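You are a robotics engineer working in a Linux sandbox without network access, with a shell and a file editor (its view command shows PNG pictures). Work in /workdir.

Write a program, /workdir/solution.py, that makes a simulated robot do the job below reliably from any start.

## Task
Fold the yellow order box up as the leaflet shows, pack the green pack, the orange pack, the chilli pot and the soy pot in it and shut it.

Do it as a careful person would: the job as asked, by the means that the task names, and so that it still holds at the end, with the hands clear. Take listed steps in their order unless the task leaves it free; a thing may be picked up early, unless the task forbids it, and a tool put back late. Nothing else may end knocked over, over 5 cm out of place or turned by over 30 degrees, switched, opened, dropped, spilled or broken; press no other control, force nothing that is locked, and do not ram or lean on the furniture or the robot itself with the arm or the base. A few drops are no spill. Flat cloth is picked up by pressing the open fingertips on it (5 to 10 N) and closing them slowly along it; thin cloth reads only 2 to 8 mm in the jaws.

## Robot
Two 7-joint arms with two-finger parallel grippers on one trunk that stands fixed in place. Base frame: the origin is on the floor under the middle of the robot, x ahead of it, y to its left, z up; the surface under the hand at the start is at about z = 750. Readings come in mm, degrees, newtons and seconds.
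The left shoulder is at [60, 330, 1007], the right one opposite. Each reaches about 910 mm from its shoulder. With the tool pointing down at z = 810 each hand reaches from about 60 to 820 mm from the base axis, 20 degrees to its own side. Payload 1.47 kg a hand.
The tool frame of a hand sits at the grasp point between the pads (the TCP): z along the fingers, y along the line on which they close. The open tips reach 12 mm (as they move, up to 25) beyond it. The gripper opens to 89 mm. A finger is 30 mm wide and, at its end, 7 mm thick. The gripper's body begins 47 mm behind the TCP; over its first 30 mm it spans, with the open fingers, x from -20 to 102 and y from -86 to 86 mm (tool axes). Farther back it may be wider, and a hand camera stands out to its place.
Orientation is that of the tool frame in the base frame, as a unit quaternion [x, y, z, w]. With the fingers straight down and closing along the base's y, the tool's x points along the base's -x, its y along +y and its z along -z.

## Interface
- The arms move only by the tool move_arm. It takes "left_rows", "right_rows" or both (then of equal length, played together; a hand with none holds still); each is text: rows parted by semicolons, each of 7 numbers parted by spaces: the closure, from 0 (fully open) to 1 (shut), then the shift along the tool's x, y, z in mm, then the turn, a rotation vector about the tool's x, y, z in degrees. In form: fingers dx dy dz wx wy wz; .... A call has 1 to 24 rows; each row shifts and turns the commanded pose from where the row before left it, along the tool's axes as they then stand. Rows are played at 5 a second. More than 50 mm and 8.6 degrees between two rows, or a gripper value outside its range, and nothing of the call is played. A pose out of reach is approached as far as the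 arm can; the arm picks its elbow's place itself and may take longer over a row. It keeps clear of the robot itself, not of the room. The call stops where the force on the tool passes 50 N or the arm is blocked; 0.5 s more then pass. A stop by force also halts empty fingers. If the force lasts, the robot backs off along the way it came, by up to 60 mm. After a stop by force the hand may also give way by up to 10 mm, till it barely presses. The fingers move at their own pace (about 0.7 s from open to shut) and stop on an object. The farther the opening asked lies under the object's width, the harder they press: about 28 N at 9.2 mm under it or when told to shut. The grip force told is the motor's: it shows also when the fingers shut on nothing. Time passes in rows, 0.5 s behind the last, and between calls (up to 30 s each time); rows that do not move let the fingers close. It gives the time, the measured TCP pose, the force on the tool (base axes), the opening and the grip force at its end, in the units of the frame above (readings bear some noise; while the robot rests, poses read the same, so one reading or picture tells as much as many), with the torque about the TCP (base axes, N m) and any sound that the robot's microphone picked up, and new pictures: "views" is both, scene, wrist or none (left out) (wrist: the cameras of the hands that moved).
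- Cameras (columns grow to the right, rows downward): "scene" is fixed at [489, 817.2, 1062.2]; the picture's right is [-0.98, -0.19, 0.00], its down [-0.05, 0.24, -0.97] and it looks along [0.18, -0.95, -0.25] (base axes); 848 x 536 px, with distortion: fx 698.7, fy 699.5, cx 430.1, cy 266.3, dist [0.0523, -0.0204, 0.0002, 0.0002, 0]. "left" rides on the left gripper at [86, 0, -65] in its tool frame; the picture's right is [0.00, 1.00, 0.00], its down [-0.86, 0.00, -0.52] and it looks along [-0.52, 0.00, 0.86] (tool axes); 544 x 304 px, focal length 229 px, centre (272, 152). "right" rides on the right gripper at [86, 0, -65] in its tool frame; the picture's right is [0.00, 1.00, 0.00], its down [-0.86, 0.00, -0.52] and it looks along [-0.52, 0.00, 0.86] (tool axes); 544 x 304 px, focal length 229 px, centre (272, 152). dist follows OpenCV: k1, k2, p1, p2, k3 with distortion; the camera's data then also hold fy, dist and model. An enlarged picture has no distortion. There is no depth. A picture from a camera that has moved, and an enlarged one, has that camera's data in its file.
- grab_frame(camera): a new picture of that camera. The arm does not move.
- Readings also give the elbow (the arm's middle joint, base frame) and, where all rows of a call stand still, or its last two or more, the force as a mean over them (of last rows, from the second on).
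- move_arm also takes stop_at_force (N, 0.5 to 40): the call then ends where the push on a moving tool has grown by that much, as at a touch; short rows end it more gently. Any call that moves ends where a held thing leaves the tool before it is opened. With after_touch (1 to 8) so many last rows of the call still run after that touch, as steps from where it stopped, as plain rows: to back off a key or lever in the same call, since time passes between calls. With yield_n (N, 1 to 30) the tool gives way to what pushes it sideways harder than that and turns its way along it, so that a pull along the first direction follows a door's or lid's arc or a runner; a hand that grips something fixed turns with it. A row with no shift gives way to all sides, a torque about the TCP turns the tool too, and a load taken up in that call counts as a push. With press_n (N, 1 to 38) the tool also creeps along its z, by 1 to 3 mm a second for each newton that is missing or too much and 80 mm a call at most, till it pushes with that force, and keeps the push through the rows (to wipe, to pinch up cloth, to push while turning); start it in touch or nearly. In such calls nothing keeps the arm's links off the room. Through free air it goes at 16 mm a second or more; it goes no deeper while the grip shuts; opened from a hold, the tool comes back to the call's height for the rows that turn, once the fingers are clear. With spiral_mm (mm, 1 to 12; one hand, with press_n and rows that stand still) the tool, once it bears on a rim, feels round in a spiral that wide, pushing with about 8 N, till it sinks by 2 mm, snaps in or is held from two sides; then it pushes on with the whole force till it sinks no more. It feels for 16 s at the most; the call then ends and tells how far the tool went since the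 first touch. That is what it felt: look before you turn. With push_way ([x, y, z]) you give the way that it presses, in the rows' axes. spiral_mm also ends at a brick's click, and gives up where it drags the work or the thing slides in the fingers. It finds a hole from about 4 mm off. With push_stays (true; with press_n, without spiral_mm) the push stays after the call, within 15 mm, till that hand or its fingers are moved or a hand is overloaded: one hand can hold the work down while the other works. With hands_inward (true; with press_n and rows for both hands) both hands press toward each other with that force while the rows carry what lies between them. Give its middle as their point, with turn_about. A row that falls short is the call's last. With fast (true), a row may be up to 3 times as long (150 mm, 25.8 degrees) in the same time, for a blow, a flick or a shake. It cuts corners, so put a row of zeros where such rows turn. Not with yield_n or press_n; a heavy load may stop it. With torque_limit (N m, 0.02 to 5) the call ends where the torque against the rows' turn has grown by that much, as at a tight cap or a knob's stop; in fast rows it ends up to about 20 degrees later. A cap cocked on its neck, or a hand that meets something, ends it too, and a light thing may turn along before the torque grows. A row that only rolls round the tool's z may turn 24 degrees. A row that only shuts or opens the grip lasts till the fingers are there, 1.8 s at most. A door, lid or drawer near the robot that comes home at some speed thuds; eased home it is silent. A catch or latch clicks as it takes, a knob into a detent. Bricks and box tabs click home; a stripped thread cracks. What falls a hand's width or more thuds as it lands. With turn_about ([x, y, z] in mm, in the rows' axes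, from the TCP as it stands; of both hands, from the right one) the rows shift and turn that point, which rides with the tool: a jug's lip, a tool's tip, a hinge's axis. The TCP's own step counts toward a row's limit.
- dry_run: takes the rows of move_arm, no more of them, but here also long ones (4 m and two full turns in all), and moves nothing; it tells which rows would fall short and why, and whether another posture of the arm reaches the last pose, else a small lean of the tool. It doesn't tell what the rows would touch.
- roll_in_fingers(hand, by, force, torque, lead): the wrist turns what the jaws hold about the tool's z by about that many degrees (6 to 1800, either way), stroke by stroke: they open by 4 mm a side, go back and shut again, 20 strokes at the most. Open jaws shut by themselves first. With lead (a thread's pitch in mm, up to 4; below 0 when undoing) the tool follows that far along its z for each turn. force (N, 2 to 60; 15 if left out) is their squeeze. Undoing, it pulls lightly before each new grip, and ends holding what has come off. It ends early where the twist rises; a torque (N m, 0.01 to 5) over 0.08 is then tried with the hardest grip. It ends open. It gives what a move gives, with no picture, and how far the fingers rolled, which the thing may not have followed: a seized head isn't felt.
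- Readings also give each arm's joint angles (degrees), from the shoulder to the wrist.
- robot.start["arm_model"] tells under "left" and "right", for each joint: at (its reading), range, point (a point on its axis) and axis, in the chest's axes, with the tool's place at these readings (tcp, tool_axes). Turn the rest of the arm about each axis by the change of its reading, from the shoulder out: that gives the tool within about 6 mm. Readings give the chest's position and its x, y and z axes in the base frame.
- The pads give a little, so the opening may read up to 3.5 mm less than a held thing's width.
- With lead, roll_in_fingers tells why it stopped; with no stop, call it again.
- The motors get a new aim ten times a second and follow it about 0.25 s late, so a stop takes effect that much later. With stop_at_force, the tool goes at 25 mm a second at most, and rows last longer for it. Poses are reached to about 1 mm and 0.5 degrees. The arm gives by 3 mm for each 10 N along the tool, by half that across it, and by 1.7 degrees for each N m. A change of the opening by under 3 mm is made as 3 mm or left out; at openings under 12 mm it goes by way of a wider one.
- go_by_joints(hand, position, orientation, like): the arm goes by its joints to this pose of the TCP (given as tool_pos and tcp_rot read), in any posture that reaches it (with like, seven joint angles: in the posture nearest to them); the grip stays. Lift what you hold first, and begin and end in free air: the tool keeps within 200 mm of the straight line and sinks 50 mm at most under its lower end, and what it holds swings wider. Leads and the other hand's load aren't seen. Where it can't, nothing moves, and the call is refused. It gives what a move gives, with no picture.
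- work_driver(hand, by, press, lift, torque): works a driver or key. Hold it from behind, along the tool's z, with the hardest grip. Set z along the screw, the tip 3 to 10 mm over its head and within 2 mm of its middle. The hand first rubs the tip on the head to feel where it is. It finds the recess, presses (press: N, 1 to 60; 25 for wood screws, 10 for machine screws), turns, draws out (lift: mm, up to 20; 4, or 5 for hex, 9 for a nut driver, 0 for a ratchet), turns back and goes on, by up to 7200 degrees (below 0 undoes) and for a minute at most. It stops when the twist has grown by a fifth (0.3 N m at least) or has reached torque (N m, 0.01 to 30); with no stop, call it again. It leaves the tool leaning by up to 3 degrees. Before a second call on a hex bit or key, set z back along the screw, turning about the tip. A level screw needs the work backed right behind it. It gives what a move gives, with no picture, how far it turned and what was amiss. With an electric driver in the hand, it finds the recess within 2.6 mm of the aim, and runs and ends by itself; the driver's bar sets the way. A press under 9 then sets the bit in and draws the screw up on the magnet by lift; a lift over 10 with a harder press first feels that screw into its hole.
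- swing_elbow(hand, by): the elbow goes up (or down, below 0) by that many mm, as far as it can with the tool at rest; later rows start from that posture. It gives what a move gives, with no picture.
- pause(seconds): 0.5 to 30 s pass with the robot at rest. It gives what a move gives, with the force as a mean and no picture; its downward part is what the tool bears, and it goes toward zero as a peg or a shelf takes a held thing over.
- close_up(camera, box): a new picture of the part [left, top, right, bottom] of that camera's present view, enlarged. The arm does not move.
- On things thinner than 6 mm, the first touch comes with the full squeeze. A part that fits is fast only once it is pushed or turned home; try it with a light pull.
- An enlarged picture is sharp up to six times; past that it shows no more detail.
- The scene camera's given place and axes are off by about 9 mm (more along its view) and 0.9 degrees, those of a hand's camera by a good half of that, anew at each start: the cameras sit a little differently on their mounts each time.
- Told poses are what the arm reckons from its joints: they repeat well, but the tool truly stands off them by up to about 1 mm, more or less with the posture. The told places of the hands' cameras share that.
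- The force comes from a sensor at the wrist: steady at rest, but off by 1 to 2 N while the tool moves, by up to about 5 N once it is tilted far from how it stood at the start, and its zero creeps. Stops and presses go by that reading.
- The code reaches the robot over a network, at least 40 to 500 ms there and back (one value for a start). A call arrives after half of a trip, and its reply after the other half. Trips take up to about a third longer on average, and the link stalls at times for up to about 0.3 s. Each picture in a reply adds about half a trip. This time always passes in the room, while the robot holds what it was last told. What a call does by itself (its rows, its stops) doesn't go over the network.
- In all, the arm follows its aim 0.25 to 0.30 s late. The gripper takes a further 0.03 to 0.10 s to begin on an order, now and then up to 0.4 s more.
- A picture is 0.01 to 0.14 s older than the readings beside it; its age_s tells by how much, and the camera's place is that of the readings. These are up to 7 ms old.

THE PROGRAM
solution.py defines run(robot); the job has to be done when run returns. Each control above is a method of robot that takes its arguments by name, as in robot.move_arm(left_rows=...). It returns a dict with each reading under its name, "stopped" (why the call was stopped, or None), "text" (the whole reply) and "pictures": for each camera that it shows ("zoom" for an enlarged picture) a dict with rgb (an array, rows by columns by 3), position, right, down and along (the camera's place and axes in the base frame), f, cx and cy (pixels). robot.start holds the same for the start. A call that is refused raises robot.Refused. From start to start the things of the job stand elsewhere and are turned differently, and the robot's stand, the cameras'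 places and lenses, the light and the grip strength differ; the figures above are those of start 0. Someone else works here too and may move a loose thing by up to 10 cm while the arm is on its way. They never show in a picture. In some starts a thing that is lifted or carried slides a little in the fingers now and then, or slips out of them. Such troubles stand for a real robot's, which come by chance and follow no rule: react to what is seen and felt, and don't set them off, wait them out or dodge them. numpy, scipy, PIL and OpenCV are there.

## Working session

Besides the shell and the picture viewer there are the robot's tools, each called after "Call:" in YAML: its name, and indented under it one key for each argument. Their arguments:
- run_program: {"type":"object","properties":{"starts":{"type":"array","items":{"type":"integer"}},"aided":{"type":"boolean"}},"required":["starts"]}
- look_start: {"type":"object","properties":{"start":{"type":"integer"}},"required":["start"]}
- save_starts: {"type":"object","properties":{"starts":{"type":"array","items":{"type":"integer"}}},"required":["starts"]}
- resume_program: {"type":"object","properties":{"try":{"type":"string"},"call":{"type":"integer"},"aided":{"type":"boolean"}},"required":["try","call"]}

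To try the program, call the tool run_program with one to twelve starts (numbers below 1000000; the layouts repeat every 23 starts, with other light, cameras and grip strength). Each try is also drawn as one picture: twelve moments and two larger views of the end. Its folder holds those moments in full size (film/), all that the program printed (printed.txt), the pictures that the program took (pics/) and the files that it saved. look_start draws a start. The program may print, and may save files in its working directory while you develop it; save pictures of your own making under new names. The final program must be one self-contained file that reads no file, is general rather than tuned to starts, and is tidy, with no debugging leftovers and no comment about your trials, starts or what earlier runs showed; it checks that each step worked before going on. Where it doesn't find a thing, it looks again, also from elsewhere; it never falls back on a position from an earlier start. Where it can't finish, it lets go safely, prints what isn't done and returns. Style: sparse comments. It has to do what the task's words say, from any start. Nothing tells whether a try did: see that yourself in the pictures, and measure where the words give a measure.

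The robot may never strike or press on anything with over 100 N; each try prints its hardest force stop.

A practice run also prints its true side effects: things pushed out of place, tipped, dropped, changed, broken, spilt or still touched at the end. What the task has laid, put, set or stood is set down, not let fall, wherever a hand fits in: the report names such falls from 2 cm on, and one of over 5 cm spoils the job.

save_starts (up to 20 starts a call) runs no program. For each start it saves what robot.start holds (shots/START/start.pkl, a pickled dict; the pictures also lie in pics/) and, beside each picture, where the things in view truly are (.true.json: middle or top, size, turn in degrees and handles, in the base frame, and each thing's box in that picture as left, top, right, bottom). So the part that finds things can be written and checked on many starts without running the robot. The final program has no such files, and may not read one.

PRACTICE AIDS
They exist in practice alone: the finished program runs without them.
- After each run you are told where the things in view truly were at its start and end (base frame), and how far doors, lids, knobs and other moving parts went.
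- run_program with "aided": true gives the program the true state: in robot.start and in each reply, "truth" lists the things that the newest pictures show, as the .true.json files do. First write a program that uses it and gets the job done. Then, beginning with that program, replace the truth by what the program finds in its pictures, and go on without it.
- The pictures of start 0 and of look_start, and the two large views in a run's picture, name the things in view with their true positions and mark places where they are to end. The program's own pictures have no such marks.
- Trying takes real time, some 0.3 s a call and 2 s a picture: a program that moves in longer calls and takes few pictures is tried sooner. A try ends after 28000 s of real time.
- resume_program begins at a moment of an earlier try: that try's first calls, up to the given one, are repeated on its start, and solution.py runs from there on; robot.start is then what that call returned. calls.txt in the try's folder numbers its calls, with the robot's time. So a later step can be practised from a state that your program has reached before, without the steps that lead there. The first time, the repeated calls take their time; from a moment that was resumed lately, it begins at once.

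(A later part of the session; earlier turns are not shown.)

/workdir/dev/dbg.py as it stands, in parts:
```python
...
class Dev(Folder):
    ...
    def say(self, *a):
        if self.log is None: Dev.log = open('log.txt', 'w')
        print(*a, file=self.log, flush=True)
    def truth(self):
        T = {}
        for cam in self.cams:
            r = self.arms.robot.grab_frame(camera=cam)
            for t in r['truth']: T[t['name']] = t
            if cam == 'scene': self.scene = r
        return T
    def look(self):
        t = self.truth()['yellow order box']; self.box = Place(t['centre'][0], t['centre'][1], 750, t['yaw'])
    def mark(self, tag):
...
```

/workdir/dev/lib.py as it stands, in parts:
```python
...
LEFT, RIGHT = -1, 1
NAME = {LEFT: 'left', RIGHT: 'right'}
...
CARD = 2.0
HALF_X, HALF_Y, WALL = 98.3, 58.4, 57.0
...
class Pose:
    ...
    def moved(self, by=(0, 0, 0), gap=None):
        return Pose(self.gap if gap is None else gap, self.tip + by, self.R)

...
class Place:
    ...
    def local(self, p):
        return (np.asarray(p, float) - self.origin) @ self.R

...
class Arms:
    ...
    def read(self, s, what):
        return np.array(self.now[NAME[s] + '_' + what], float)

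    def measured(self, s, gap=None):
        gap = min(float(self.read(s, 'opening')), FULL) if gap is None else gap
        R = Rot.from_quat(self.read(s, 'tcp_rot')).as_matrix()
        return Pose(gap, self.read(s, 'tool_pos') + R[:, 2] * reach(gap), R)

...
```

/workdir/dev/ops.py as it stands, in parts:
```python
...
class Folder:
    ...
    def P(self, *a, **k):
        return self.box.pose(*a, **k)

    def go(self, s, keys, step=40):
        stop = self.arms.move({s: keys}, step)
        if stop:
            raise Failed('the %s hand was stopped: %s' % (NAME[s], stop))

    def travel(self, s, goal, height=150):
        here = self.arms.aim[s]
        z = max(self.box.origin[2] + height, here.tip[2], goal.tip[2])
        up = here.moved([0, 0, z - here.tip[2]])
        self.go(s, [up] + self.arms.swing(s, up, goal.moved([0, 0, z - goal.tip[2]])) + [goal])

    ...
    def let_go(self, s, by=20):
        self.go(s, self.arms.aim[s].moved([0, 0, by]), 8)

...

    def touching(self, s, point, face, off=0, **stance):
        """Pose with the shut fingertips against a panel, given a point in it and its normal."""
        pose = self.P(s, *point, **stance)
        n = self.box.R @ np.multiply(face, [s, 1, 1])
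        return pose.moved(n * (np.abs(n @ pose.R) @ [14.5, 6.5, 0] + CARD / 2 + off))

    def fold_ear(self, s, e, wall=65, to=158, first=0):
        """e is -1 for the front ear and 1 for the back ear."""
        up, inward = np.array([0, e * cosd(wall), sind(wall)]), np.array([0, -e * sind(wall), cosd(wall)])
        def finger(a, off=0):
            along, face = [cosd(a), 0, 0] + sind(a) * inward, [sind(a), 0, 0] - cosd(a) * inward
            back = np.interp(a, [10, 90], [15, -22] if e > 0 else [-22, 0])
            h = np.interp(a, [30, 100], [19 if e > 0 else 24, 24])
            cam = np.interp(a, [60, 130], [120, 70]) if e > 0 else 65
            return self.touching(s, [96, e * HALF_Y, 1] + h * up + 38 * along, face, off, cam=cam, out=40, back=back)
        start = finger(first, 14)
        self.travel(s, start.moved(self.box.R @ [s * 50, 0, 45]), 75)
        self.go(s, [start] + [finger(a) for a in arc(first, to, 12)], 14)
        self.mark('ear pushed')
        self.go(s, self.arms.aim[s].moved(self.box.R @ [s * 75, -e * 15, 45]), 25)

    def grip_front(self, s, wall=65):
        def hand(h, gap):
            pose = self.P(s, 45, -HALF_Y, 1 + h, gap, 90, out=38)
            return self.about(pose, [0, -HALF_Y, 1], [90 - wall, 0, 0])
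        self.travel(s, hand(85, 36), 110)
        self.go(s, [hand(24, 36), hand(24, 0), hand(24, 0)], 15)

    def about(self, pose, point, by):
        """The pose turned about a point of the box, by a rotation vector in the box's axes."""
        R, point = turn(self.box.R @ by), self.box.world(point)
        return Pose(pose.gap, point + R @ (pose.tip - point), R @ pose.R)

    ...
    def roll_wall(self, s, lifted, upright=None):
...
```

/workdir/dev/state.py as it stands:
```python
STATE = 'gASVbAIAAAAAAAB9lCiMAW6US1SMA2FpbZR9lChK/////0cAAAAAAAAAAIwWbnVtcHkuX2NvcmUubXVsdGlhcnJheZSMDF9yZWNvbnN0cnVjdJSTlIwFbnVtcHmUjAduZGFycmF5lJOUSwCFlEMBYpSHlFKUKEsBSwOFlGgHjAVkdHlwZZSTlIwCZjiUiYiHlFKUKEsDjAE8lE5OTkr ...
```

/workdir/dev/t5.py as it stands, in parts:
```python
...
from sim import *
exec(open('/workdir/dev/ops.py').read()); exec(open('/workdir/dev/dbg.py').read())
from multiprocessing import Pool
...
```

Call:
resume_program:
  try: "021_start36"
  call: 84
  aided: true

```text
start 36: the program ran to its end; ended at 141 s after 34 calls; force stops 0; side effects: none; picture: runs/023_start36/film.png
truly, at the start (base frame, mm): yellow order box middle [567.0, 32.0, 751.0], turned -98.0 degrees; green pack middle [517.0, 317.0, 764.0], turned -77.0 degrees; yellow order box inside top [571.0, 32.0, 752.0], turned -98.0 degrees; orange pack middle [537.0, -335.0, 764.0], turned -116.0 degrees; chilli pot middle [674.0, 298.0, 764.0], turned -80.0 degrees; soy pot middle [646.0, -359.0, 764.0], turned -61.0 degrees; yellow order box left front ear middle [501.0, 165.0, 751.0], turned to -0.0 degrees (shut 90.0, open 0.0); yellow order box front wall middle [481.0, 45.0, 751.0], turned to 0.0 degrees (shut 90.0, open 0.0); yellow order box left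 outer wall middle [586.0, 158.0, 751.0], turned to -0.0 degrees (shut 90.0, open 0.0); yellow order box left wall top middle [590.0, 189.0, 751.0], turned to 0.0 degrees (shut 90.0, open 0.0); yellow order box left inner wall middle [595.0, 219.0, 751.0], turned to 0.0 degrees (shut 90.0, open 0.0); yellow order box right inner wall middle [539.0, -154.0, 751.0], turned to 0.0 degrees (shut 90.0, open 0.0); yellow order box right front ear middle [465.0, -75.0, 751.0], turned to -0.0 degrees (shut 90.0, open 0.0); yellow order box right wall top middle [544.0, -124.0, 751.0], turned to 0.0 degrees (shut 90.0, open 0.0); yellow order box right outer wall middle [548.0, -93.0, 751.0], turned to -0.0 degrees (shut 90.0, open 0.0); yellow order box left back ear middle [670.0, 140.0, 751.0], turned to 0.0 degrees (shut 90.0, open 0.0)
truly, at the end (base frame, mm): yellow order box middle [489.0, -2.0, 751.0], turned -91.0 degrees; green pack middle [517.0, 317.0, 764.0], turned -77.0 degrees; yellow order box inside top [493.0, -2.0, 752.0], turned -91.0 degrees; orange pack middle [537.0, -335.0, 764.0], turned -116.0 degrees; chilli pot middle [674.0, 298.0, 764.0], turned -80.0 degrees; soy pot middle [646.0, -359.0, 764.0], turned -61.0 degrees; yellow order box front wall middle [412.0, -1.0, 773.0], turned to 50.3 degrees (shut 90.0, open 0.0); yellow order box back wall middle [550.0, -3.0, 779.0], turned to 83.6 degrees (shut 90.0, open 0.0); yellow order box right outer wall middle [487.0, -129.0, 751.0], turned to 0.0 degrees (shut 90.0, open 0.0); yellow order box right front ear middle [412.0, -123.0, 772.0], turned to 0.0 degrees (shut 90.0, open 0.0); yellow order box right back ear middle [565.0, -119.0, 776.0], turned to -37.6 degrees (shut 90.0, open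 0.0); yellow order box right wall top middle [487.0, -160.0, 751.0], turned to -0.1 degrees (shut 90.0, open 0.0); yellow order box lid middle [560.0, -3.0, 865.0], turned to 0.1 degrees (shut 90.0, open 0.0); yellow order box right lid wing middle [559.0, -114.0, 867.0], turned to -0.2 degrees (shut 90.0, open 0.0); yellow order box right inner wall middle [487.0, -190.0, 751.0], turned to 0.1 degrees (shut 90.0, open 0.0); yellow order box left front ear middle [414.0, 120.0, 772.0], turned to 0.0 degrees (shut 90.0, open 0.0)
truly, parts that move: yellow order box left front ear turns from 90 (shut) to 0 (open) degrees: -0 at the start, -0 to -0 on the way, 0 at the end; yellow order box front wall turns from 90 (shut) to 0 (open) degrees: 0 at the start, 0 to 50.3 on the way, 50.3 at the end; yellow order box left outer wall turns from 90 (shut) to 0 (open) degrees: -0 at the start, -0 to 0.5 on the way, 0.5 at the end; yellow order box left wall top turns from 90 (shut) to 0 (open) degrees: 0 at the start, 0 to 0 on the way, 0 at the end; yellow order box left inner wall turns from 90 (shut) to 0 (open) degrees: 0 at the start, 0 to 0 on the way, 0 at the end; yellow order box right inner wall turns from 90 (shut) to 0 (open) degrees: 0 at the start, 0 to 0.2 on the way, 0.1 at the end; yellow order box right front ear turns from 90 (shut) to 0 (open) degrees: -0 at the start, -0 to -0 on the way, 0 at the end; yellow order box right wall top turns from 90 (shut) to 0 (open) degrees: 0 at the start, -0.1 to 0 on the way, -0.1 at the end
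```

```bash
cd /workdir && ./lg
```

```text
== runs/023_start36 calls 118
from 84
89 free: Rbe=-39 back=98 front=50 | box [0 0 0] 0 tilt 0 rF[ 0 -3 14] | err [1 5] J -42,58,77 75,56,50 t 117
92 10 s:  | box [0 0 0] 0 tilt 0 rF[ 0 -3 14] | err [1 5] J -42,58,77 75,56,50 t 117
STOP 93 stopped in row 4 (right hand): the held thing left the tool; the commanded pose is now the measured one
98 in: back=95 | box [0 0 0] 0 tilt 0 | err [0 1] J -42,58,76 62,58,82 t 133
102 y -22: back=91 | box [0 0 0] 0 tilt 0 | err [0 1] J -42,58,76 74,54,75 t 135
105 y -14: back=86 | box [0 0 0] 0 tilt 0 | err [0 0] J -42,58,76 74,54,75 t 136
108 y -10: back=84 | box [0 1 0] 0 tilt 0 | err [0 0] J -42,58,76 74,55,75 t 137
111 y -6:  | box [1 3 0] 1 tilt 0 | err [0 0] J -42,58,76 74,55,75 t 138
114 y -2:  | box [3 7 0] 2 tilt 0 | err [0 0] J -42,58,76 74,56,74 t 139
117 y -14:  | box [3 7 0] 2 tilt 0 | err [0 1] J -42,58,76 74,55,75 t 140
```

```bash
cd /workdir
python3 - <<'EOF'
s=open('dev/ops.py').read()
s=s.replace("""    def touching(self""","""    def brace(self, s):
        \"\"\"Presses the floor down, with the hand's side keeping the lid from tipping forward.\"\"\"
        def hand(u, y, z):
            return self.P(s, u, y, z, 60, 90, 15, at=(13.5, 0))
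        self.travel(s, hand(190, -45, 85), 85)
        self.go(s, [hand(55, -45, 85), hand(55, -28, 50), hand(55, -17, 12)], 25)
        self.go(s, hand(55, -17, CARD - 5), 4)

    def unbrace(self, s):
        def hand(u, y, z):
            return self.P(s, u, y, z, 60, 90, 15, at=(13.5, 0))
        self.go(s, hand(55, -17, 12), 5)
        self.go(s, [hand(55, -26, 50), hand(55, -45, 90), hand(190, -45, 90)], 25)

    def touching(self""",1)
s=s.replace("""        self.travel(s, start.moved(self.box.R @ [s * 50, 0, 45]), 75)""","""        self.travel(s, start.moved(self.box.R @ [s * 70, 0, 45]), 75)""")
s=s.replace("def grip_front(self, s, wall=65):","def grip_front(self, s, wall=57):")
open('dev/ops.py','w').write(s)
EOF
cat > dev/e6.py <<'EOF'


def ears(J):
    J.let_go(RIGHT, 60)
    for s in (LEFT, RIGHT):
        J.brace(-s); J.mark('braced')
        if s == RIGHT: J.unbrace(s)
        J.fold_ear(s, 1, 87, 156, -48); J.fold_ear(s, -1, 55, 156)
    J.mark('ears')


def walls(J):
    A = J.arms
    J.grip_front(RIGHT); J.unbrace(LEFT); J.mark('gripped')
    g = A.aim[RIGHT]
    J.roll_wall(LEFT, J.about(g, [217, 0, 0], [0, 9, 0]).moved([0, 0, 22]), [J.about(g, [0, -HALF_Y, 1], [-33, 0, 0])])
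    p = A.aim[RIGHT].moved(gap=30)
    J.go(RIGHT, [p, p, p.moved(-p.R[:, 2] * 70)], 20); J.mark('front free')
    J.roll_wall(RIGHT, A.aim[LEFT].moved([0, 0, 62]))
    for s in NAME:
        p = A.aim[s].moved(gap=26); J.go(s, [p, p, p.moved([0, 0, 60])], 15)
    J.mark('folded')


def run(robot):
    J = Dev(robot); J.look(); Dev.cams = ('scene', 'left')
    try: ears(J); J.look(); walls(J)
    except Failed as e: J.mark(str(e))
EOF
./mk dev/lib.py dev/ops.py dev/dbg.py dev/state.py dev/e6.py
```

```text
(no output)
```

Call:
resume_program:
  try: "021_start36"
  call: 84
  aided: true

```text
start 36: the program ran to its end; ended at 278 s after 118 calls; force stops 0; side effects: order box right side is still touched; order box right inner is still touched; order box left inner is still touched; picture: runs/024_start36/film.png
truly, at the start (base frame, mm): yellow order box middle [567.0, 32.0, 751.0], turned -98.0 degrees; green pack middle [517.0, 317.0, 764.0], turned -77.0 degrees; yellow order box inside top [571.0, 32.0, 752.0], turned -98.0 degrees; orange pack middle [537.0, -335.0, 764.0], turned -116.0 degrees; chilli pot middle [674.0, 298.0, 764.0], turned -80.0 degrees; soy pot middle [646.0, -359.0, 764.0], turned -61.0 degrees; yellow order box left front ear middle [501.0, 165.0, 751.0], turned to -0.0 degrees (shut 90.0, open 0.0); yellow order box front wall middle [481.0, 45.0, 751.0], turned to 0.0 degrees (shut 90.0, open 0.0); yellow order box left outer wall middle [586.0, 158.0, 751.0], turned to -0.0 degrees (shut 90.0, open 0.0); yellow order box left wall top middle [590.0, 189.0, 751.0], turned to 0.0 degrees (shut 90.0, open 0.0); yellow order box left inner wall middle [595.0, 219.0, 751.0], turned to 0.0 degrees (shut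 90.0, open 0.0); yellow order box right inner wall middle [539.0, -154.0, 751.0], turned to 0.0 degrees (shut 90.0, open 0.0); yellow order box right front ear middle [465.0, -75.0, 751.0], turned to -0.0 degrees (shut 90.0, open 0.0); yellow order box right wall top middle [544.0, -124.0, 751.0], turned to 0.0 degrees (shut 90.0, open 0.0); yellow order box right outer wall middle [548.0, -93.0, 751.0], turned to -0.0 degrees (shut 90.0, open 0.0); yellow order box left back ear middle [670.0, 140.0, 751.0], turned to 0.0 degrees (shut 90.0, open 0.0)
truly, at the end (base frame, mm): yellow order box middle [477.0, -18.0, 781.0], turned -92.0 degrees; green pack middle [517.0, 317.0, 764.0], turned -77.0 degrees; yellow order box inside top [481.0, -18.0, 781.0], turned -92.0 degrees; orange pack middle [537.0, -335.0, 764.0], turned -116.0 degrees; chilli pot middle [674.0, 298.0, 764.0], turned -80.0 degrees; soy pot middle [646.0, -359.0, 764.0], turned -61.0 degrees; yellow order box right wall top middle [481.0, -100.0, 859.0], turned to 54.3 degrees (shut 90.0, open 0.0); yellow order box right inner wall middle [479.0, -86.0, 835.0], turned to 89.2 degrees (shut 90.0, open 0.0); yellow order box right outer wall middle [477.0, -108.0, 831.0], turned to 88.4 degrees (shut 90.0, open 0.0); yellow order box left inner wall middle [490.0, 100.0, 812.0], turned to 75.9 degrees (shut 90.0, open 0.0); yellow order box right back ear middle [513.0, -107.0, 827.0], turned to 89.3 degrees (shut 90.0, open 0.0); yellow order box left front ear middle [448.0, 89.0, 792.0], turned to 80.6 degrees (shut 90.0, open 0.0); yellow order box left wall top middle [489.0, 123.0, 795.0], turned to 34.5 degrees (shut 90.0, open 0.0); yellow order box left outer wall middle [485.0,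 100.0, 776.0], turned to 50.9 degrees (shut 90.0, open 0.0); yellow order box left back ear middle [521.0, 83.0, 782.0], turned to 82.2 degrees (shut 90.0, open 0.0); yellow order box left lid wing middle [569.0, 111.0, 858.0], turned to 0.0 degrees (shut 90.0, open 0.0)
truly, parts that move: yellow order box left front ear turns from 90 (shut) to 0 (open) degrees: -0 at the start, -0 to 156.2 on the way, 80.6 at the end; yellow order box front wall turns from 90 (shut) to 0 (open) degrees: 0 at the start, 0 to 90 on the way, 89 at the end; yellow order box left outer wall turns from 90 (shut) to 0 (open) degrees: -0 at the start, -0 to 90.4 on the way, 50.9 at the end; yellow order box left wall top turns from 90 (shut) to 0 (open) degrees: 0 at the start, 0 to 69.3 on the way, 34.5 at the end; yellow order box left inner wall turns from 90 (shut) to 0 (open) degrees: 0 at the start, 0 to 124.5 on the way, 75.9 at the end; yellow order box right inner wall turns from 90 (shut) to 0 (open) degrees: 0 at the start, 0 to 112.6 on the way, 89.2 at the end; yellow order box right front ear turns from 90 (shut) to 0 (open) degrees: -0 at the start, -0 to 158.1 on the way, 89.2 at the end; yellow order box right wall top turns from 90 (shut) to 0 (open) degrees: 0 at the start, -0.1 to 75.7 on the way, 54.3 at the end
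```

```bash
cd /workdir && ./lg
```

```text
== runs/024_start36 calls 202
from 84
STOP 88 stopped in row 4 (right hand): the held thing left the tool; the commanded pose is now the measured one
94 braced: front=50 back=87 | box [1 0 0] 0 tilt 0 rF[ 0 -3 10] | err [2 5] J -11,85,13 76,55,72 t 121
100 ear pushed: Lbe=147 back=84 | box [1 0 0] 0 tilt 0 rF[ 0 -3 10] | err [2 5] J -11,-13,76 76,55,72 t 136
105 ear pushed: Lfe=156 front=57 Lbe=75 | box [1 0 0] 0 tilt 0 rF[ 0 -3  9] | err [2 5] J -45,21,104 76,55,73 t 146
111 braced: Lfe=80 front=54 | box [1 1 0] 0 tilt 0 lF[-3 -2 10] rF[ 1 -2  9] | err [5 5] J -40,31,143 76,55,72 t 155
STOP 112 stopped in row 3 (right hand): the held thing left the tool; the commanded pose is now the measured one
119 ear pushed: Rbe=151 | box [1 1 0] 0 tilt 0 lF[-3 -2 12] | err [5 1] J -40,31,142 118,50,5 t 170
124 ear pushed: Rfe=158 front=58 back=80 Rbe=77 | box [1 1 0] 0 tilt 0 lF[-3 -1 12] | err [5 0] J -40,31,142 90,55,20 t 179
127 ears: front=55 Rfe=81 | box [1 1 0] 0 tilt 0 lF[-3 -1 12] | err [5 1] J -40,31,142 72,56,23 t 182
STOP 132 stopped in row 4 (left hand): the held thing left the tool; the commanded pose is now the measured one
136 gripped: front=57 | box [ 0 -1  0] 0 tilt 0 | err [1 1] J -32,45,125 143,56,20 t 195
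142 under: front=43 Router=2 | box [ 2 -3 41] 0 tilt 17 | err [1 1] J -53,49,26 141,63,19 t 204
145 lowered: Linner=8 Ltop=9 front=57 Louter=24 | box [ 1 -1  0] 0 tilt 0 | err [1 1] J -53,48,28 143,55,20 t 207
148 up: Linner=5 Ltop=6 Lfe=88 Louter=87 Lbe=89 | box [ 1 -1  0] 0 tilt 0 | err [1 1] J -77,47,79 143,55,20 t 210
152 90: Ltop=69 Linner=21 Louter=90 Lfe=90 front=90 Lbe=96 | box [ 0 -1  0] 0 tilt 0 | err [1 1] J -81,46,89 100,70,49 t 216
155 150: Ltop=58 Linner=102 Lbe=92 | box [ 1 -1  0] 0 tilt 0 lF[0 0 4] rF[2 0 0] | err [1 2] J -89,45,93 100,70,49 t 219
158 pinched: Ltop=61 Linner=119 Lbe=90 | box [ 1 -1  0] 0 tilt 0 lF[-2  0  2] rF[ 2  0 -1] | err [1 2] J -89,44,93 100,70,49 t 223
162 z: Ltop=58 Linner=121 | box [ 1 -1  0] 0 tilt 0 lF[-10 -10  31] rF[ 3  1 -2] | err [13  2] J -118,48,119 100,70,49 t 228
166 latched: Ltop=56 Linner=123 | box [ 1 -1  0] 0 tilt 0 rF[2 0 0] | err [0 1] J -88,42,93 100,70,49 t 233
169 front free:  | box [ 1 -1  0] 0 tilt 0 | err [1 2] J -88,43,93 88,74,51 t 236
175 under: Rinner=2 Rtop=2 | box [-2 -1 60] 0 tilt 1 lF[-4  0 -1] rF[4 0 0] | err [2 2] J -75,46,83 42,32,-38 t 246
178 lowered: Rinner=10 Rtop=11 Router=21 | box [ 2 -1  1] 0 tilt 1 | err [1 1] J -87,41,93 43,32,-37 t 249
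181 up: Rinner=5 Rtop=5 Router=88 Rfe=89 | box [ 1 -1  0] 0 tilt 0 lF[0 0 2] | err [1 0] J -87,41,93 4,16,32 t 252
184 90: Rtop=71 Rinner=20 Router=90 Rbe=90 | box [ 1 -1  0] 0 tilt 0 | err [1 1] J -87,41,93 3,12,40 t 257
187 150: Rtop=76 Rinner=83 | box [ 1 -1  0] 0 tilt 0 | err [1 1] J -87,41,93 7,6,38 t 259
190 pinched: Rtop=72 Rinner=108 | box [ 0 -1  0] 0 tilt 0 lF[-3 -1  2] rF[3 0 0] | err [0 1] J -87,41,93 7,5,37 t 262
194 z:  | box [0 0 0] 0 tilt 0 lF[-2  2  1] rF[  8 -11  30] | err [ 0 13] J -87,41,93 13,-17,45 t 267
198 latched: Rtop=68 Rinner=112 | box [ 0 -1  0] 0 tilt 0 lF[-2 -1  2] rF[3 1 0] | err [0 1] J -87,41,93 7,6,37 t 272
202 folded: Rtop=54 Rinner=89 Router=88 Linner=76 Lfe=81 Ltop=34 Louter=51 Lbe=82 | box [18 -5 30] 1 tilt 15 | err [1 1] J -75,44,84 -1,16,42 t 278
```

```bash
cd /workdir && ./from 024 155 && cat > dev/e7.py <<'EOF'


def run(robot):
    J = Dev(robot); A = J.arms; Dev.cams = ('scene', 'left'); s = LEFT
    def pinch(z, gap=0, y=-7.2, back=-24):
        return J.P(s, 96, y, z, gap, back=back)
    J.go(s, [pinch(25.7, 14), pinch(30, 14, 25, -42), pinch(26, 7.5, 25, -42), pinch(26, 7.5, 25, -42)], 5); J.mark('caged'); J.say(A.read(s, 'opening'), A.read(s, 'finger_force'))
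    for z in range(23, 2, -2):
        J.go(s, pinch(z, 7.5, 25, -42), 2); J.mark(f'z {z}')
        if A.read(s, 'force')[2] > 30: break
    J.go(s, pinch(26, 7.5, 25, -42), 3); J.mark('up')
    J.go(s, [pinch(26, 30, 25, -42)] * 3); J.mark('open')
EOF
./mk dev/lib.py dev/ops.py dev/dbg.py dev/state.py dev/e7.py
```

```text
runs/024_start36 923
```

Call:
resume_program:
  try: "024_start36"
  call: 155
  aided: true

```text
start 36: the program ran to its end; ended at 237 s after 40 calls; force stops 0; side effects: order box front is still touched; order box left inner is still touched; picture: runs/025_start36/film.png
truly, at the start (base frame, mm): yellow order box middle [567.0, 32.0, 751.0], turned -98.0 degrees; green pack middle [517.0, 317.0, 764.0], turned -77.0 degrees; yellow order box inside top [571.0, 32.0, 752.0], turned -98.0 degrees; orange pack middle [537.0, -335.0, 764.0], turned -116.0 degrees; chilli pot middle [674.0, 298.0, 764.0], turned -80.0 degrees; soy pot middle [646.0, -359.0, 764.0], turned -61.0 degrees; yellow order box left front ear middle [501.0, 165.0, 751.0], turned to -0.0 degrees (shut 90.0, open 0.0); yellow order box front wall middle [481.0, 45.0, 751.0], turned to 0.0 degrees (shut 90.0, open 0.0); yellow order box left outer wall middle [586.0, 158.0, 751.0], turned to -0.0 degrees (shut 90.0, open 0.0); yellow order box left wall top middle [590.0, 189.0, 751.0], turned to 0.0 degrees (shut 90.0, open 0.0); yellow order box left inner wall middle [595.0, 219.0, 751.0], turned to 0.0 degrees (shut 90.0, open 0.0); yellow order box right inner wall middle [539.0, -154.0, 751.0], turned to 0.0 degrees (shut 90.0, open 0.0); yellow order box right front ear middle [465.0, -75.0, 751.0], turned to -0.0 degrees (shut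 90.0, open 0.0); yellow order box right wall top middle [544.0, -124.0, 751.0], turned to 0.0 degrees (shut 90.0, open 0.0); yellow order box right outer wall middle [548.0, -93.0, 751.0], turned to -0.0 degrees (shut 90.0, open 0.0); yellow order box left back ear middle [670.0, 140.0, 751.0], turned to 0.0 degrees (shut 90.0, open 0.0)
truly, at the end (base frame, mm): yellow order box middle [483.0, 0.0, 751.0], turned -93.0 degrees; green pack middle [517.0, 317.0, 764.0], turned -77.0 degrees; yellow order box inside top [487.0, 0.0, 752.0], turned -93.0 degrees; orange pack middle [537.0, -335.0, 764.0], turned -116.0 degrees; chilli pot middle [674.0, 298.0, 764.0], turned -80.0 degrees; soy pot middle [646.0, -359.0, 764.0], turned -61.0 degrees; yellow order box left inner wall middle [488.0, 87.0, 784.0], turned to 103.2 degrees (shut 90.0, open 0.0); yellow order box left outer wall middle [488.0, 99.0, 780.0], turned to 89.0 degrees (shut 90.0, open 0.0); yellow order box left wall top middle [488.0, 97.0, 810.0], turned to 60.3 degrees (shut 90.0, open 0.0); yellow order box left back ear middle [524.0, 94.0, 781.0], turned to 89.4 degrees (shut 90.0, open 0.0); yellow order box right front ear middle [445.0, -98.0, 778.0], turned to 80.6 degrees (shut 90.0, open 0.0); yellow order box front wall middle [425.0, 3.0, 779.0], turned to 89.9 degrees (shut 90.0, open 0.0); yellow order box left lid wing middle [561.0, 108.0, 867.0], turned to 0.0 degrees (shut 90.0, open 0.0); yellow order box right outer wall middle [476.0, -127.0, 751.0], turned to 0.4 degrees (shut 90.0, open 0.0); yellow order box right back ear middle [514.0, -103.0, 781.0], turned to 77.0 degrees (shut 90.0, open 0.0); yellow order box back wall middle [545.0, -3.0, 780.0], turned to 83.6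 degrees (shut 90.0, open 0.0)
truly, parts that move: yellow order box left front ear turns from 90 (shut) to 0 (open) degrees: -0 at the start, -0 to 156.2 on the way, 89.5 at the end; yellow order box front wall turns from 90 (shut) to 0 (open) degrees: 0 at the start, 0 to 90.4 on the way, 89.9 at the end; yellow order box left outer wall turns from 90 (shut) to 0 (open) degrees: -0 at the start, -0 to 90.4 on the way, 89 at the end; yellow order box left wall top turns from 90 (shut) to 0 (open) degrees: 0 at the start, 0 to 74 on the way, 60.3 at the end; yellow order box left inner wall turns from 90 (shut) to 0 (open) degrees: 0 at the start, 0 to 121.1 on the way, 103.2 at the end; yellow order box right inner wall turns from 90 (shut) to 0 (open) degrees: 0 at the start, 0 to 0.5 on the way, 0.5 at the end; yellow order box right front ear turns from 90 (shut) to 0 (open) degrees: -0 at the start, -0 to 158.1 on the way, 80.6 at the end; yellow order box right wall top turns from 90 (shut) to 0 (open) degrees: 0 at the start, -0.1 to 1.3 on the way, 1.3 at the end
```

```bash
cd /workdir && ./lg
```

```text
== runs/025_start36 calls 195
from 155
STOP 156 stopped in row 5 (left hand): the held thing left the tool; the commanded pose is now the measured one
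159 caged: Linner=121 Lbe=90 | box [0 0 0] 0 tilt 0 | err [1 1] J -118,48,119 100,70,49 t 222
7.5 0.4
162 z 23:  | box [0 0 0] 0 tilt 0 | err [0 1] J -119,48,119 100,70,49 t 224
165 z 21:  | box [0 0 0] 0 tilt 0 | err [1 1] J -119,49,119 100,70,49 t 225
168 z 19:  | box [0 0 0] 0 tilt 0 lF[ 0 -1  2] | err [1 1] J -119,49,119 100,70,49 t 226
171 z 17: Linner=115 Ltop=63 | box [0 0 0] 0 tilt 0 lF[-1 -2  7] | err [2 1] J -119,49,119 100,70,49 t 227
174 z 15: Linner=112 Ltop=66 | box [0 0 0] 0 tilt 0 lF[-2 -2 10] | err [4 0] J -119,49,119 100,70,49 t 228
177 z 13: Linner=107 Ltop=72 | box [0 0 0] 0 tilt 0 lF[-3 -3 15] | err [6 0] J -119,49,119 100,70,49 t 229
180 z 11: Linner=104 Ltop=74 | box [0 0 0] 0 tilt 0 lF[-2 -4 17] | err [7 0] J -119,49,119 100,70,49 t 230
183 z 9:  | box [0 0 0] 0 tilt 0 lF[-3 -4 20] rF[ 1  1 -2] | err [9 0] J -119,48,119 100,70,49 t 231
186 z 7: Router=0 | box [0 0 0] 0 tilt 0 lF[-5 -7 26] rF[ 2  1 -2] | err [11  0] J -119,48,119 100,70,49 t 232
189 z 5:  | box [1 0 0] 0 tilt 0 lF[-7 -8 32] rF[ 2  1 -2] | err [13  1] J -119,48,118 100,70,49 t 233
192 up: Linner=110 Ltop=68 | box [0 0 1] 0 tilt 1 | err [1 1] J -118,48,119 100,70,49 t 235
195 open: Linner=103 Ltop=60 | box [0 0 0] 0 tilt 0 | err [0 1] J -118,48,119 100,70,49 t 237
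```

```bash
cd /workdir
python3 - <<'EOF'
s=open('dev/ops.py').read()
s=s.replace("""    def grip_front(""","""    def square_back(self, s):
        def finger(u, y):
            return self.touching(s, [u, y, 90], [0, 1, 0], out=45, back=20)
        self.travel(s, finger(185, 92), 90)
        self.go(s, [finger(70, 92), finger(70, 75)], 30)
        self.go(s, [finger(70, HALF_Y - 8), finger(70, 85)], 8)
        self.go(s, finger(200, 85))

    def grip_front(""",1)
i=s.index("        def pinch(z, gap=0")
s=s[:i]+"""        def cage(z, gap=7.5, y=25, back=-42):
            return self.P(s, 96, y, z, gap, back=back)
        self.go(s, [cage(25.7, 14, -7, -24), cage(30, 14), cage(26), cage(26), cage(20)], 5)
        self.mark('caged')
        for z in range(16, 0, -2):
            self.go(s, cage(z), 2)
            self.mark('z')
            if self.arms.read(s, 'force')[2] > 30 or 'click' in str(self.arms.now.get('heard')):
                break
        self.go(s, [cage(24), cage(28, 24), cage(28, 24, -7, -24)], 6)
        self.mark('latched')
        self.go(s, [cage(28, 0, -7, -24)] * 4, 10)
"""
open('dev/ops.py','w').write(s)
s=open('dev/e6.py').read()
s=s.replace("J.mark('gripped')","J.square_back(LEFT); J.mark('gripped')").replace("ears(J); J.look(); walls(J)","walls(J)")
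open('dev/e6.py','w').write(s)
EOF
./from 024 127; ./mk dev/lib.py dev/ops.py dev/dbg.py dev/state.py dev/e6.py
```

```text
runs/024_start36 867
```

Call:
resume_program:
  try: "024_start36"
  call: 127
  aided: true

```text
start 36: the program ran to its end; ended at 292 s after 117 calls; force stops 0; side effects: none; picture: runs/026_start36/film.png
truly, at the start (base frame, mm): yellow order box middle [567.0, 32.0, 751.0], turned -98.0 degrees; green pack middle [517.0, 317.0, 764.0], turned -77.0 degrees; yellow order box inside top [571.0, 32.0, 752.0], turned -98.0 degrees; orange pack middle [537.0, -335.0, 764.0], turned -116.0 degrees; chilli pot middle [674.0, 298.0, 764.0], turned -80.0 degrees; soy pot middle [646.0, -359.0, 764.0], turned -61.0 degrees; yellow order box left front ear middle [501.0, 165.0, 751.0], turned to -0.0 degrees (shut 90.0, open 0.0); yellow order box front wall middle [481.0, 45.0, 751.0], turned to 0.0 degrees (shut 90.0, open 0.0); yellow order box left outer wall middle [586.0, 158.0, 751.0], turned to -0.0 degrees (shut 90.0, open 0.0); yellow order box left wall top middle [590.0, 189.0, 751.0], turned to 0.0 degrees (shut 90.0, open 0.0); yellow order box left inner wall middle [595.0, 219.0, 751.0], turned to 0.0 degrees (shut 90.0, open 0.0); yellow order box right inner wall middle [539.0, -154.0, 751.0], turned to 0.0 degrees (shut 90.0, open 0.0); yellow order box right front ear middle [465.0, -75.0, 751.0], turned to -0.0 degrees (shut 90.0, open 0.0); yellow order box right wall top middle [544.0, -124.0, 751.0], turned to 0.0 degrees (shut 90.0, open 0.0); yellow order box right outer wall middle [548.0, -93.0, 751.0], turned to -0.0 degrees (shut 90.0, open 0.0); yellow order box left back ear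 middle [670.0, 140.0, 751.0], turned to 0.0 degrees (shut 90.0, open 0.0)
truly, at the end (base frame, mm): yellow order box middle [483.0, 1.0, 751.0], turned -93.0 degrees; green pack middle [517.0, 317.0, 764.0], turned -77.0 degrees; yellow order box inside top [487.0, 0.0, 752.0], turned -93.0 degrees; orange pack middle [537.0, -335.0, 764.0], turned -116.0 degrees; chilli pot middle [674.0, 298.0, 764.0], turned -80.0 degrees; soy pot middle [646.0, -359.0, 764.0], turned -61.0 degrees; yellow order box right wall top middle [478.0, -96.0, 809.0], turned to 73.2 degrees (shut 90.0, open 0.0); yellow order box left inner wall middle [488.0, 107.0, 808.0], turned to 62.9 degrees (shut 90.0, open 0.0); yellow order box left wall top middle [490.0, 134.0, 798.0], turned to 50.3 degrees (shut 90.0, open 0.0); yellow order box right inner wall middle [478.0, -93.0, 781.0], turned to 105.7 degrees (shut 90.0, open 0.0); yellow order box left front ear middle [452.0, 102.0, 781.0], turned to 82.1 degrees (shut 90.0, open 0.0); yellow order box right front ear middle [442.0, -94.0, 781.0], turned to 89.6 degrees (shut 90.0, open 0.0); yellow order box right outer wall middle [478.0, -98.0, 780.0], turned to 89.6 degrees (shut 90.0, open 0.0); yellow order box right lid wing middle [544.0, -114.0, 867.0], turned to 0.0 degrees (shut 90.0, open 0.0); yellow order box left lid wing middle [556.0, 108.0, 867.0], turned to 0.0 degrees (shut 90.0, open 0.0); yellow order box left outer wall middle [489.0, 117.0, 773.0], turned to 51.1 degrees (shut 90.0, open 0.0)
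truly, parts that move: yellow order box left front ear turns from 90 (shut) to 0 (open) degrees: -0 at the start, -0 to 156.2 on the way, 82.1 at the end; yellow order box front wall turns from 90 (shut) to 0 (open) degrees: 0 at the start, 0 to 90.1 on the way, 87.2 at the end; yellow order box left outer wall turns from 90 (shut) to 0 (open) degrees: -0 at the start, -0 to 90.4 on the way, 51.1 at the end; yellow order box left wall top turns from 90 (shut) to 0 (open) degrees: 0 at the start, 0 to 99.4 on the way, 50.3 at the end; yellow order box left inner wall turns from 90 (shut) to 0 (open) degrees: 0 at the start, 0 to 108.6 on the way, 62.9 at the end; yellow order box right inner wall turns from 90 (shut) to 0 (open) degrees: 0 at the start, 0 to 106.3 on the way, 105.7 at the end; yellow order box right front ear turns from 90 (shut) to 0 (open) degrees: -0 at the start, -0 to 158.1 on the way, 89.6 at the end; yellow order box right wall top turns from 90 (shut) to 0 (open) degrees: 0 at the start, -0.1 to 101 on the way, 73.2 at the end
```

```bash
cd /workdir && ./lg
```

```text
== runs/026_start36 calls 244
from 127
STOP 133 stopped in row 4 (left hand): the held thing left the tool; the commanded pose is now the measured one
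141 gripped: front=57 back=92 | box [ 0 -2  0] 0 tilt 0 | err [1 1] J -29,82,21 143,56,20 t 206
146 under: front=44 Router=2 | box [ 2 -3 42] 0 tilt 16 | err [0 2] J -49,46,24 141,63,19 t 212
149 lowered: Linner=8 Ltop=9 front=57 Louter=23 | box [ 2 -1  0] 0 tilt 0 rF[0 1 2] | err [1 1] J -49,45,25 143,55,20 t 214
152 up: Linner=5 Ltop=6 Lfe=87 Louter=86 Lbe=89 | box [ 2 -1  0] 0 tilt 0 rF[1 0 3] | err [1 1] J -74,42,78 143,55,20 t 218
156 90: Ltop=74 Linner=17 Louter=90 Lfe=90 front=90 Lbe=93 | box [ 1 -2  0] 0 tilt 0 rF[ 1 -1  4] | err [0 2] J -78,40,87 100,71,49 t 224
159 150: Ltop=99 Linner=59 Lbe=90 | box [ 1 -2  0] 0 tilt 0 lF[1 0 1] rF[ 1 -1  4] | err [1 2] J -86,39,94 100,71,49 t 226
STOP 160 stopped in row 12 (left hand): the held thing left the tool; the commanded pose is now the measured one
163 caged: Linner=104 Ltop=74 | box [1 1 0] 0 tilt 0 lF[ 2 -2  0] rF[-1  1  0] | err [2 1] J -118,44,121 100,71,49 t 231
166 z:  | box [1 1 0] 0 tilt 0 lF[ 2 -2  4] rF[-1  2  0] | err [3 0] J -119,44,122 100,70,49 t 232
169 z:  | box [1 1 0] 0 tilt 0 lF[ 1 -3  9] rF[-1  2  0] | err [5 0] J -118,44,121 100,70,49 t 233
172 z:  | box [1 1 0] 0 tilt 0 lF[ 0 -3 13] rF[-1  2  0] | err [6 0] J -119,44,122 100,70,49 t 234
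175 z:  | box [1 1 0] 0 tilt 0 lF[-1 -5 18] rF[-1  2  0] | err [8 0] J -119,44,121 100,70,49 t 235
178 z:  | box [1 1 0] 0 tilt 0 lF[-3 -6 23] rF[-1  2 -1] | err [10  0] J -118,44,121 100,70,49 t 236
181 z:  | box [1 1 0] 0 tilt 0 lF[-4 -7 28] rF[-1  2 -1] | err [12  0] J -118,44,121 100,70,49 t 237
184 z:  | box [1 1 0] 0 tilt 0 lF[-5 -7 31] rF[-2  2 -1] | err [13  0] J -118,44,121 100,70,49 t 238
187 latched:  | box [1 0 0] 0 tilt 0 | err [1 0] J -85,37,93 100,71,49 t 241
191 front free: Linner=107 | box [1 0 0] 0 tilt 0 | err [1 0] J -85,37,93 88,74,51 t 246
197 under: front=87 | box [-2  0 59] 0 tilt 1 lF[-3  0  0] rF[4 0 0] | err [2 2] J -69,38,81 41,32,-37 t 257
200 lowered: Rinner=8 Rtop=9 Router=24 | box [1 0 1] 0 tilt 1 lF[ 0 -1  4] | err [1 1] J -84,35,92 42,32,-36 t 259
203 up: Rinner=5 Rtop=5 Router=87 Rfe=89 | box [1 0 0] 0 tilt 0 lF[ 0 -1  5] | err [1 0] J -84,35,93 2,15,33 t 262
206 90: Rtop=79 Rinner=11 Router=90 Rbe=90 | box [1 0 0] 0 tilt 0 lF[ 0 -1  2] | err [1 1] J -84,35,93 1,12,41 t 267
209 150: Rtop=101 Rinner=57 | box [0 0 0] 0 tilt 0 lF[-1  1  2] rF[0 0 2] | err [1 1] J -84,35,93 6,6,39 t 269
212 caged: Rinner=104 Rtop=74 | box [0 7 0] 2 tilt 0 lF[1 4 0] rF[ 0 -2  7] | err [3 4] J -84,35,94 10,-17,47 t 273
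215 z:  | box [0 6 0] 2 tilt 0 lF[0 3 2] rF[-1 -3  5] | err [3 3] J -84,35,94 10,-17,47 t 274
218 z: Ltop=72 | box [0 6 0] 2 tilt 0 lF[1 3 0] rF[ 0 -3  9] | err [3 4] J -84,35,94 10,-17,47 t 275
221 z:  | box [0 6 0] 2 tilt 0 lF[1 4 0] rF[ 0 -4 14] | err [3 6] J -84,35,94 10,-17,47 t 276
224 z:  | box [0 6 0] 2 tilt 0 lF[1 4 0] rF[ 1 -5 17] | err [3 8] J -84,35,94 10,-17,47 t 277
227 z:  | box [0 6 0] 2 tilt 0 lF[1 4 1] rF[ 2 -6 22] | err [ 3 10] J -84,35,94 10,-17,47 t 278
230 z:  | box [0 6 0] 2 tilt 0 lF[1 4 0] rF[ 2 -7 27] | err [ 3 11] J -84,35,94 10,-17,47 t 279
233 z:  | box [0 6 0] 2 tilt 0 lF[1 4 0] rF[ 3 -8 30] | err [ 3 13] J -84,35,93 9,-17,47 t 280
236 z:  | box [0 6 0] 2 tilt 0 lF[ 1  4 -1] rF[ 3 -9 36] | err [ 3 15] J -84,35,93 9,-17,47 t 281
239 latched: Linner=109 | box [1 0 0] 0 tilt 0 lF[ 0 -1  2] | err [1 1] J -84,35,93 6,6,38 t 284
244 folded: Linner=63 Ltop=50 Rinner=106 Lfe=82 Louter=51 | box [-1  0  0] 0 tilt 0 | err [1 1] J -68,36,81 -4,16,44 t 292
```

```bash
cd /workdir && ./from 026 159 && cat > dev/e7.py <<'EOF'


def run(robot):
    J = Dev(robot); A = J.arms; Dev.cams = ('scene',); s = LEFT
    def cage(z, gap=7, y=25, back=-42, u=97.5):
        return J.P(s, u, y, z, gap, back=back)
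    def mark(t):
        T = J.truth(); J.say(t, [round(T[k]['now'], 1) for k in T if 'now' in T[k] and 'left' in k and ('wall' in k)], (J.box.R.T @ A.read(s, 'force')).round(), A.read(s, 'opening'), A.read(s, 'finger_force'), J.box.local(A.measured(s).tip).round(1), J.box.local(T['yellow order box']['centre']).round(1))
    J.go(s, [cage(27, 22, -7, -24, 89), cage(30, 22, u=89), cage(24, 22, u=89)], 5); mark('leaned')
    J.go(s, [cage(23, 12, u=94), cage(23), cage(23)], 3); mark('caged')
    for z in range(19, 6, -3):
        J.go(s, cage(z), 2); mark(f'z {z}')
    J.go(s, [cage(z, 0)] * 3, 2); mark('shut')
    J.go(s, [cage(z, 7)] * 3, 2); mark('7')
    J.go(s, cage(26), 3); mark('up')
    J.go(s, [cage(26, 30)] * 3); mark('open')
EOF
./mk dev/lib.py dev/ops.py dev/dbg.py dev/state.py dev/e7.py
```

```text
runs/026_start36 923
```

Call:
resume_program:
  try: "026_start36"
  call: 159
  aided: true

```text
start 36: the program ran to its end; ended at 248 s after 22 calls; force stops 0; side effects: order box front is still touched; picture: runs/027_start36/film.png
truly, at the start (base frame, mm): yellow order box middle [567.0, 32.0, 751.0], turned -98.0 degrees; green pack middle [517.0, 317.0, 764.0], turned -77.0 degrees; yellow order box inside top [571.0, 32.0, 752.0], turned -98.0 degrees; orange pack middle [537.0, -335.0, 764.0], turned -116.0 degrees; chilli pot middle [674.0, 298.0, 764.0], turned -80.0 degrees; soy pot middle [646.0, -359.0, 764.0], turned -61.0 degrees; yellow order box left front ear middle [501.0, 165.0, 751.0], turned to -0.0 degrees (shut 90.0, open 0.0); yellow order box front wall middle [481.0, 45.0, 751.0], turned to 0.0 degrees (shut 90.0, open 0.0); yellow order box left outer wall middle [586.0, 158.0, 751.0], turned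 to -0.0 degrees (shut 90.0, open 0.0); yellow order box left wall top middle [590.0, 189.0, 751.0], turned to 0.0 degrees (shut 90.0, open 0.0); yellow order box left inner wall middle [595.0, 219.0, 751.0], turned to 0.0 degrees (shut 90.0, open 0.0); yellow order box right inner wall middle [539.0, -154.0, 751.0], turned to 0.0 degrees (shut 90.0, open 0.0); yellow order box right front ear middle [465.0, -75.0, 751.0], turned to -0.0 degrees (shut 90.0, open 0.0); yellow order box right wall top middle [544.0, -124.0, 751.0], turned to 0.0 degrees (shut 90.0, open 0.0); yellow order box right outer wall middle [548.0, -93.0, 751.0], turned to -0.0 degrees (shut 90.0, open 0.0); yellow order box left back ear middle [670.0, 140.0, 751.0], turned to 0.0 degrees (shut 90.0, open 0.0)
truly, at the end (base frame, mm): yellow order box middle [481.0, 0.0, 751.0], turned -93.0 degrees; green pack middle [517.0, 317.0, 764.0], turned -77.0 degrees; yellow order box inside top [485.0, -1.0, 752.0], turned -93.0 degrees; orange pack middle [537.0, -335.0, 764.0], turned -116.0 degrees; chilli pot middle [674.0, 298.0, 764.0], turned -80.0 degrees; soy pot middle [646.0, -359.0, 764.0], turned -61.0 degrees; yellow order box left wall top middle [486.0, 96.0, 808.0], turned to 93.4 degrees (shut 90.0, open 0.0); yellow order box left outer wall middle [486.0, 98.0, 780.0], turned to 89.5 degrees (shut 90.0, open 0.0); yellow order box left inner wall middle [486.0, 93.0, 780.0], turned to 86.3 degrees (shut 90.0, open 0.0); yellow order box left back ear middle [520.0, 94.0, 779.0], turned to 89.5 degrees (shut 90.0, open 0.0); yellow order box right front ear middle [443.0, -99.0, 778.0], turned to 80.6 degrees (shut 90.0, open 0.0); yellow order box front wall middle [423.0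, 3.0, 779.0], turned to 90.2 degrees (shut 90.0, open 0.0); yellow order box left lid wing middle [550.0, 108.0, 868.0], turned to 0.0 degrees (shut 90.0, open 0.0); yellow order box right outer wall middle [475.0, -127.0, 751.0], turned to 0.7 degrees (shut 90.0, open 0.0); yellow order box right back ear middle [511.0, -104.0, 779.0], turned to 77.1 degrees (shut 90.0, open 0.0); yellow order box back wall middle [541.0, -3.0, 780.0], turned to 87.4 degrees (shut 90.0, open 0.0)
truly, parts that move: yellow order box left front ear turns from 90 (shut) to 0 (open) degrees: -0 at the start, -0 to 90 on the way, 89.5 at the end; yellow order box front wall turns from 90 (shut) to 0 (open) degrees: 0 at the start, 0 to 90.2 on the way, 90.2 at the end; yellow order box left outer wall turns from 90 (shut) to 0 (open) degrees: -0 at the start, -0 to 90.4 on the way, 89.5 at the end; yellow order box left wall top turns from 90 (shut) to 0 (open) degrees: 0 at the start, 0 to 100.5 on the way, 93.4 at the end; yellow order box left inner wall turns from 90 (shut) to 0 (open) degrees: 0 at the start, 0 to 104.1 on the way, 86.3 at the end; yellow order box right inner wall turns from 90 (shut) to 0 (open) degrees: 0 at the start, 0 to 0.2 on the way, 0.2 at the end; yellow order box right front ear turns from 90 (shut) to 0 (open) degrees: -0 at the start, -0 to 80.8 on the way, 80.6 at the end; yellow order box right wall top turns from 90 (shut) to 0 (open) degrees: 0 at the start, -0.1 to 1.1 on the way, 1.1 at the end
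```

```bash
cd /workdir && ./lg
```

```text
== runs/027_start36 calls 181
from 159
leaned [60.2, 100.4, 89.4] [ 1. -1.  1.] 21.5 0.3 [-88.4  24.8  24.6] [ 1.1 -0.9  1. ]
caged [103.5, 89.6, 74.2] [ 3. -1.  4.] 8.5 4.1 [-95.2  25.1  25. ] [ 0.1 -1.   1. ]
z 19 [103.7, 89.6, 74.3] [ 3. -0.  5.] 8.0 3.7 [-95.1  24.8  21.7] [ 0.1 -1.   1. ]
z 16 [103.8, 89.6, 74.3] [ 2. -2.  6.] 8.0 3.7 [-95.1  24.7  18.9] [ 0.1 -1.   1. ]
z 13 [103.8, 89.6, 74.3] [ 1. -2. 11.] 8.0 3.2 [-95.   24.7  18.5] [ 0.1 -1.   1. ]
z 10 [103.9, 89.7, 74.3] [-1. -3. 19.] 8.5 3.6 [-95.3  24.7  17.8] [ 0.1 -1.   1. ]
z 7 [104.0, 89.8, 74.1] [-3. -6. 25.] 8.5 3.8 [-95.2  24.6  17.4] [ 0.1 -1.   1. ]
shut [104.1, 89.8, 74.1] [-3. -6. 25.] 8.5 3.2 [-94.9  24.7  17.2] [ 0.1 -1.   1. ]
SOUND 176 ['heard: click, click'] ['stopped', 'text', 'clock', 'chest position', 'chest axes', 'heard', 'truth', 'pictures']
7 [85.5, 90.4, 94.8] [-2. -5. 24.] 8.0 0.8 [-94.6  24.4  15.7] [ 1.1 -1.9  1. ]
up [94.1, 89.6, 86.3] [ 1. -0. -0.] 8.0 0.2 [-97.   24.6  25.9] [ 0.1 -2.   1. ]
open [93.4, 89.5, 86.3] [ 0. -0. -0.] 29.5 0.1 [-96.9  24.4  26.1] [ 0.1 -2.   1. ]
```

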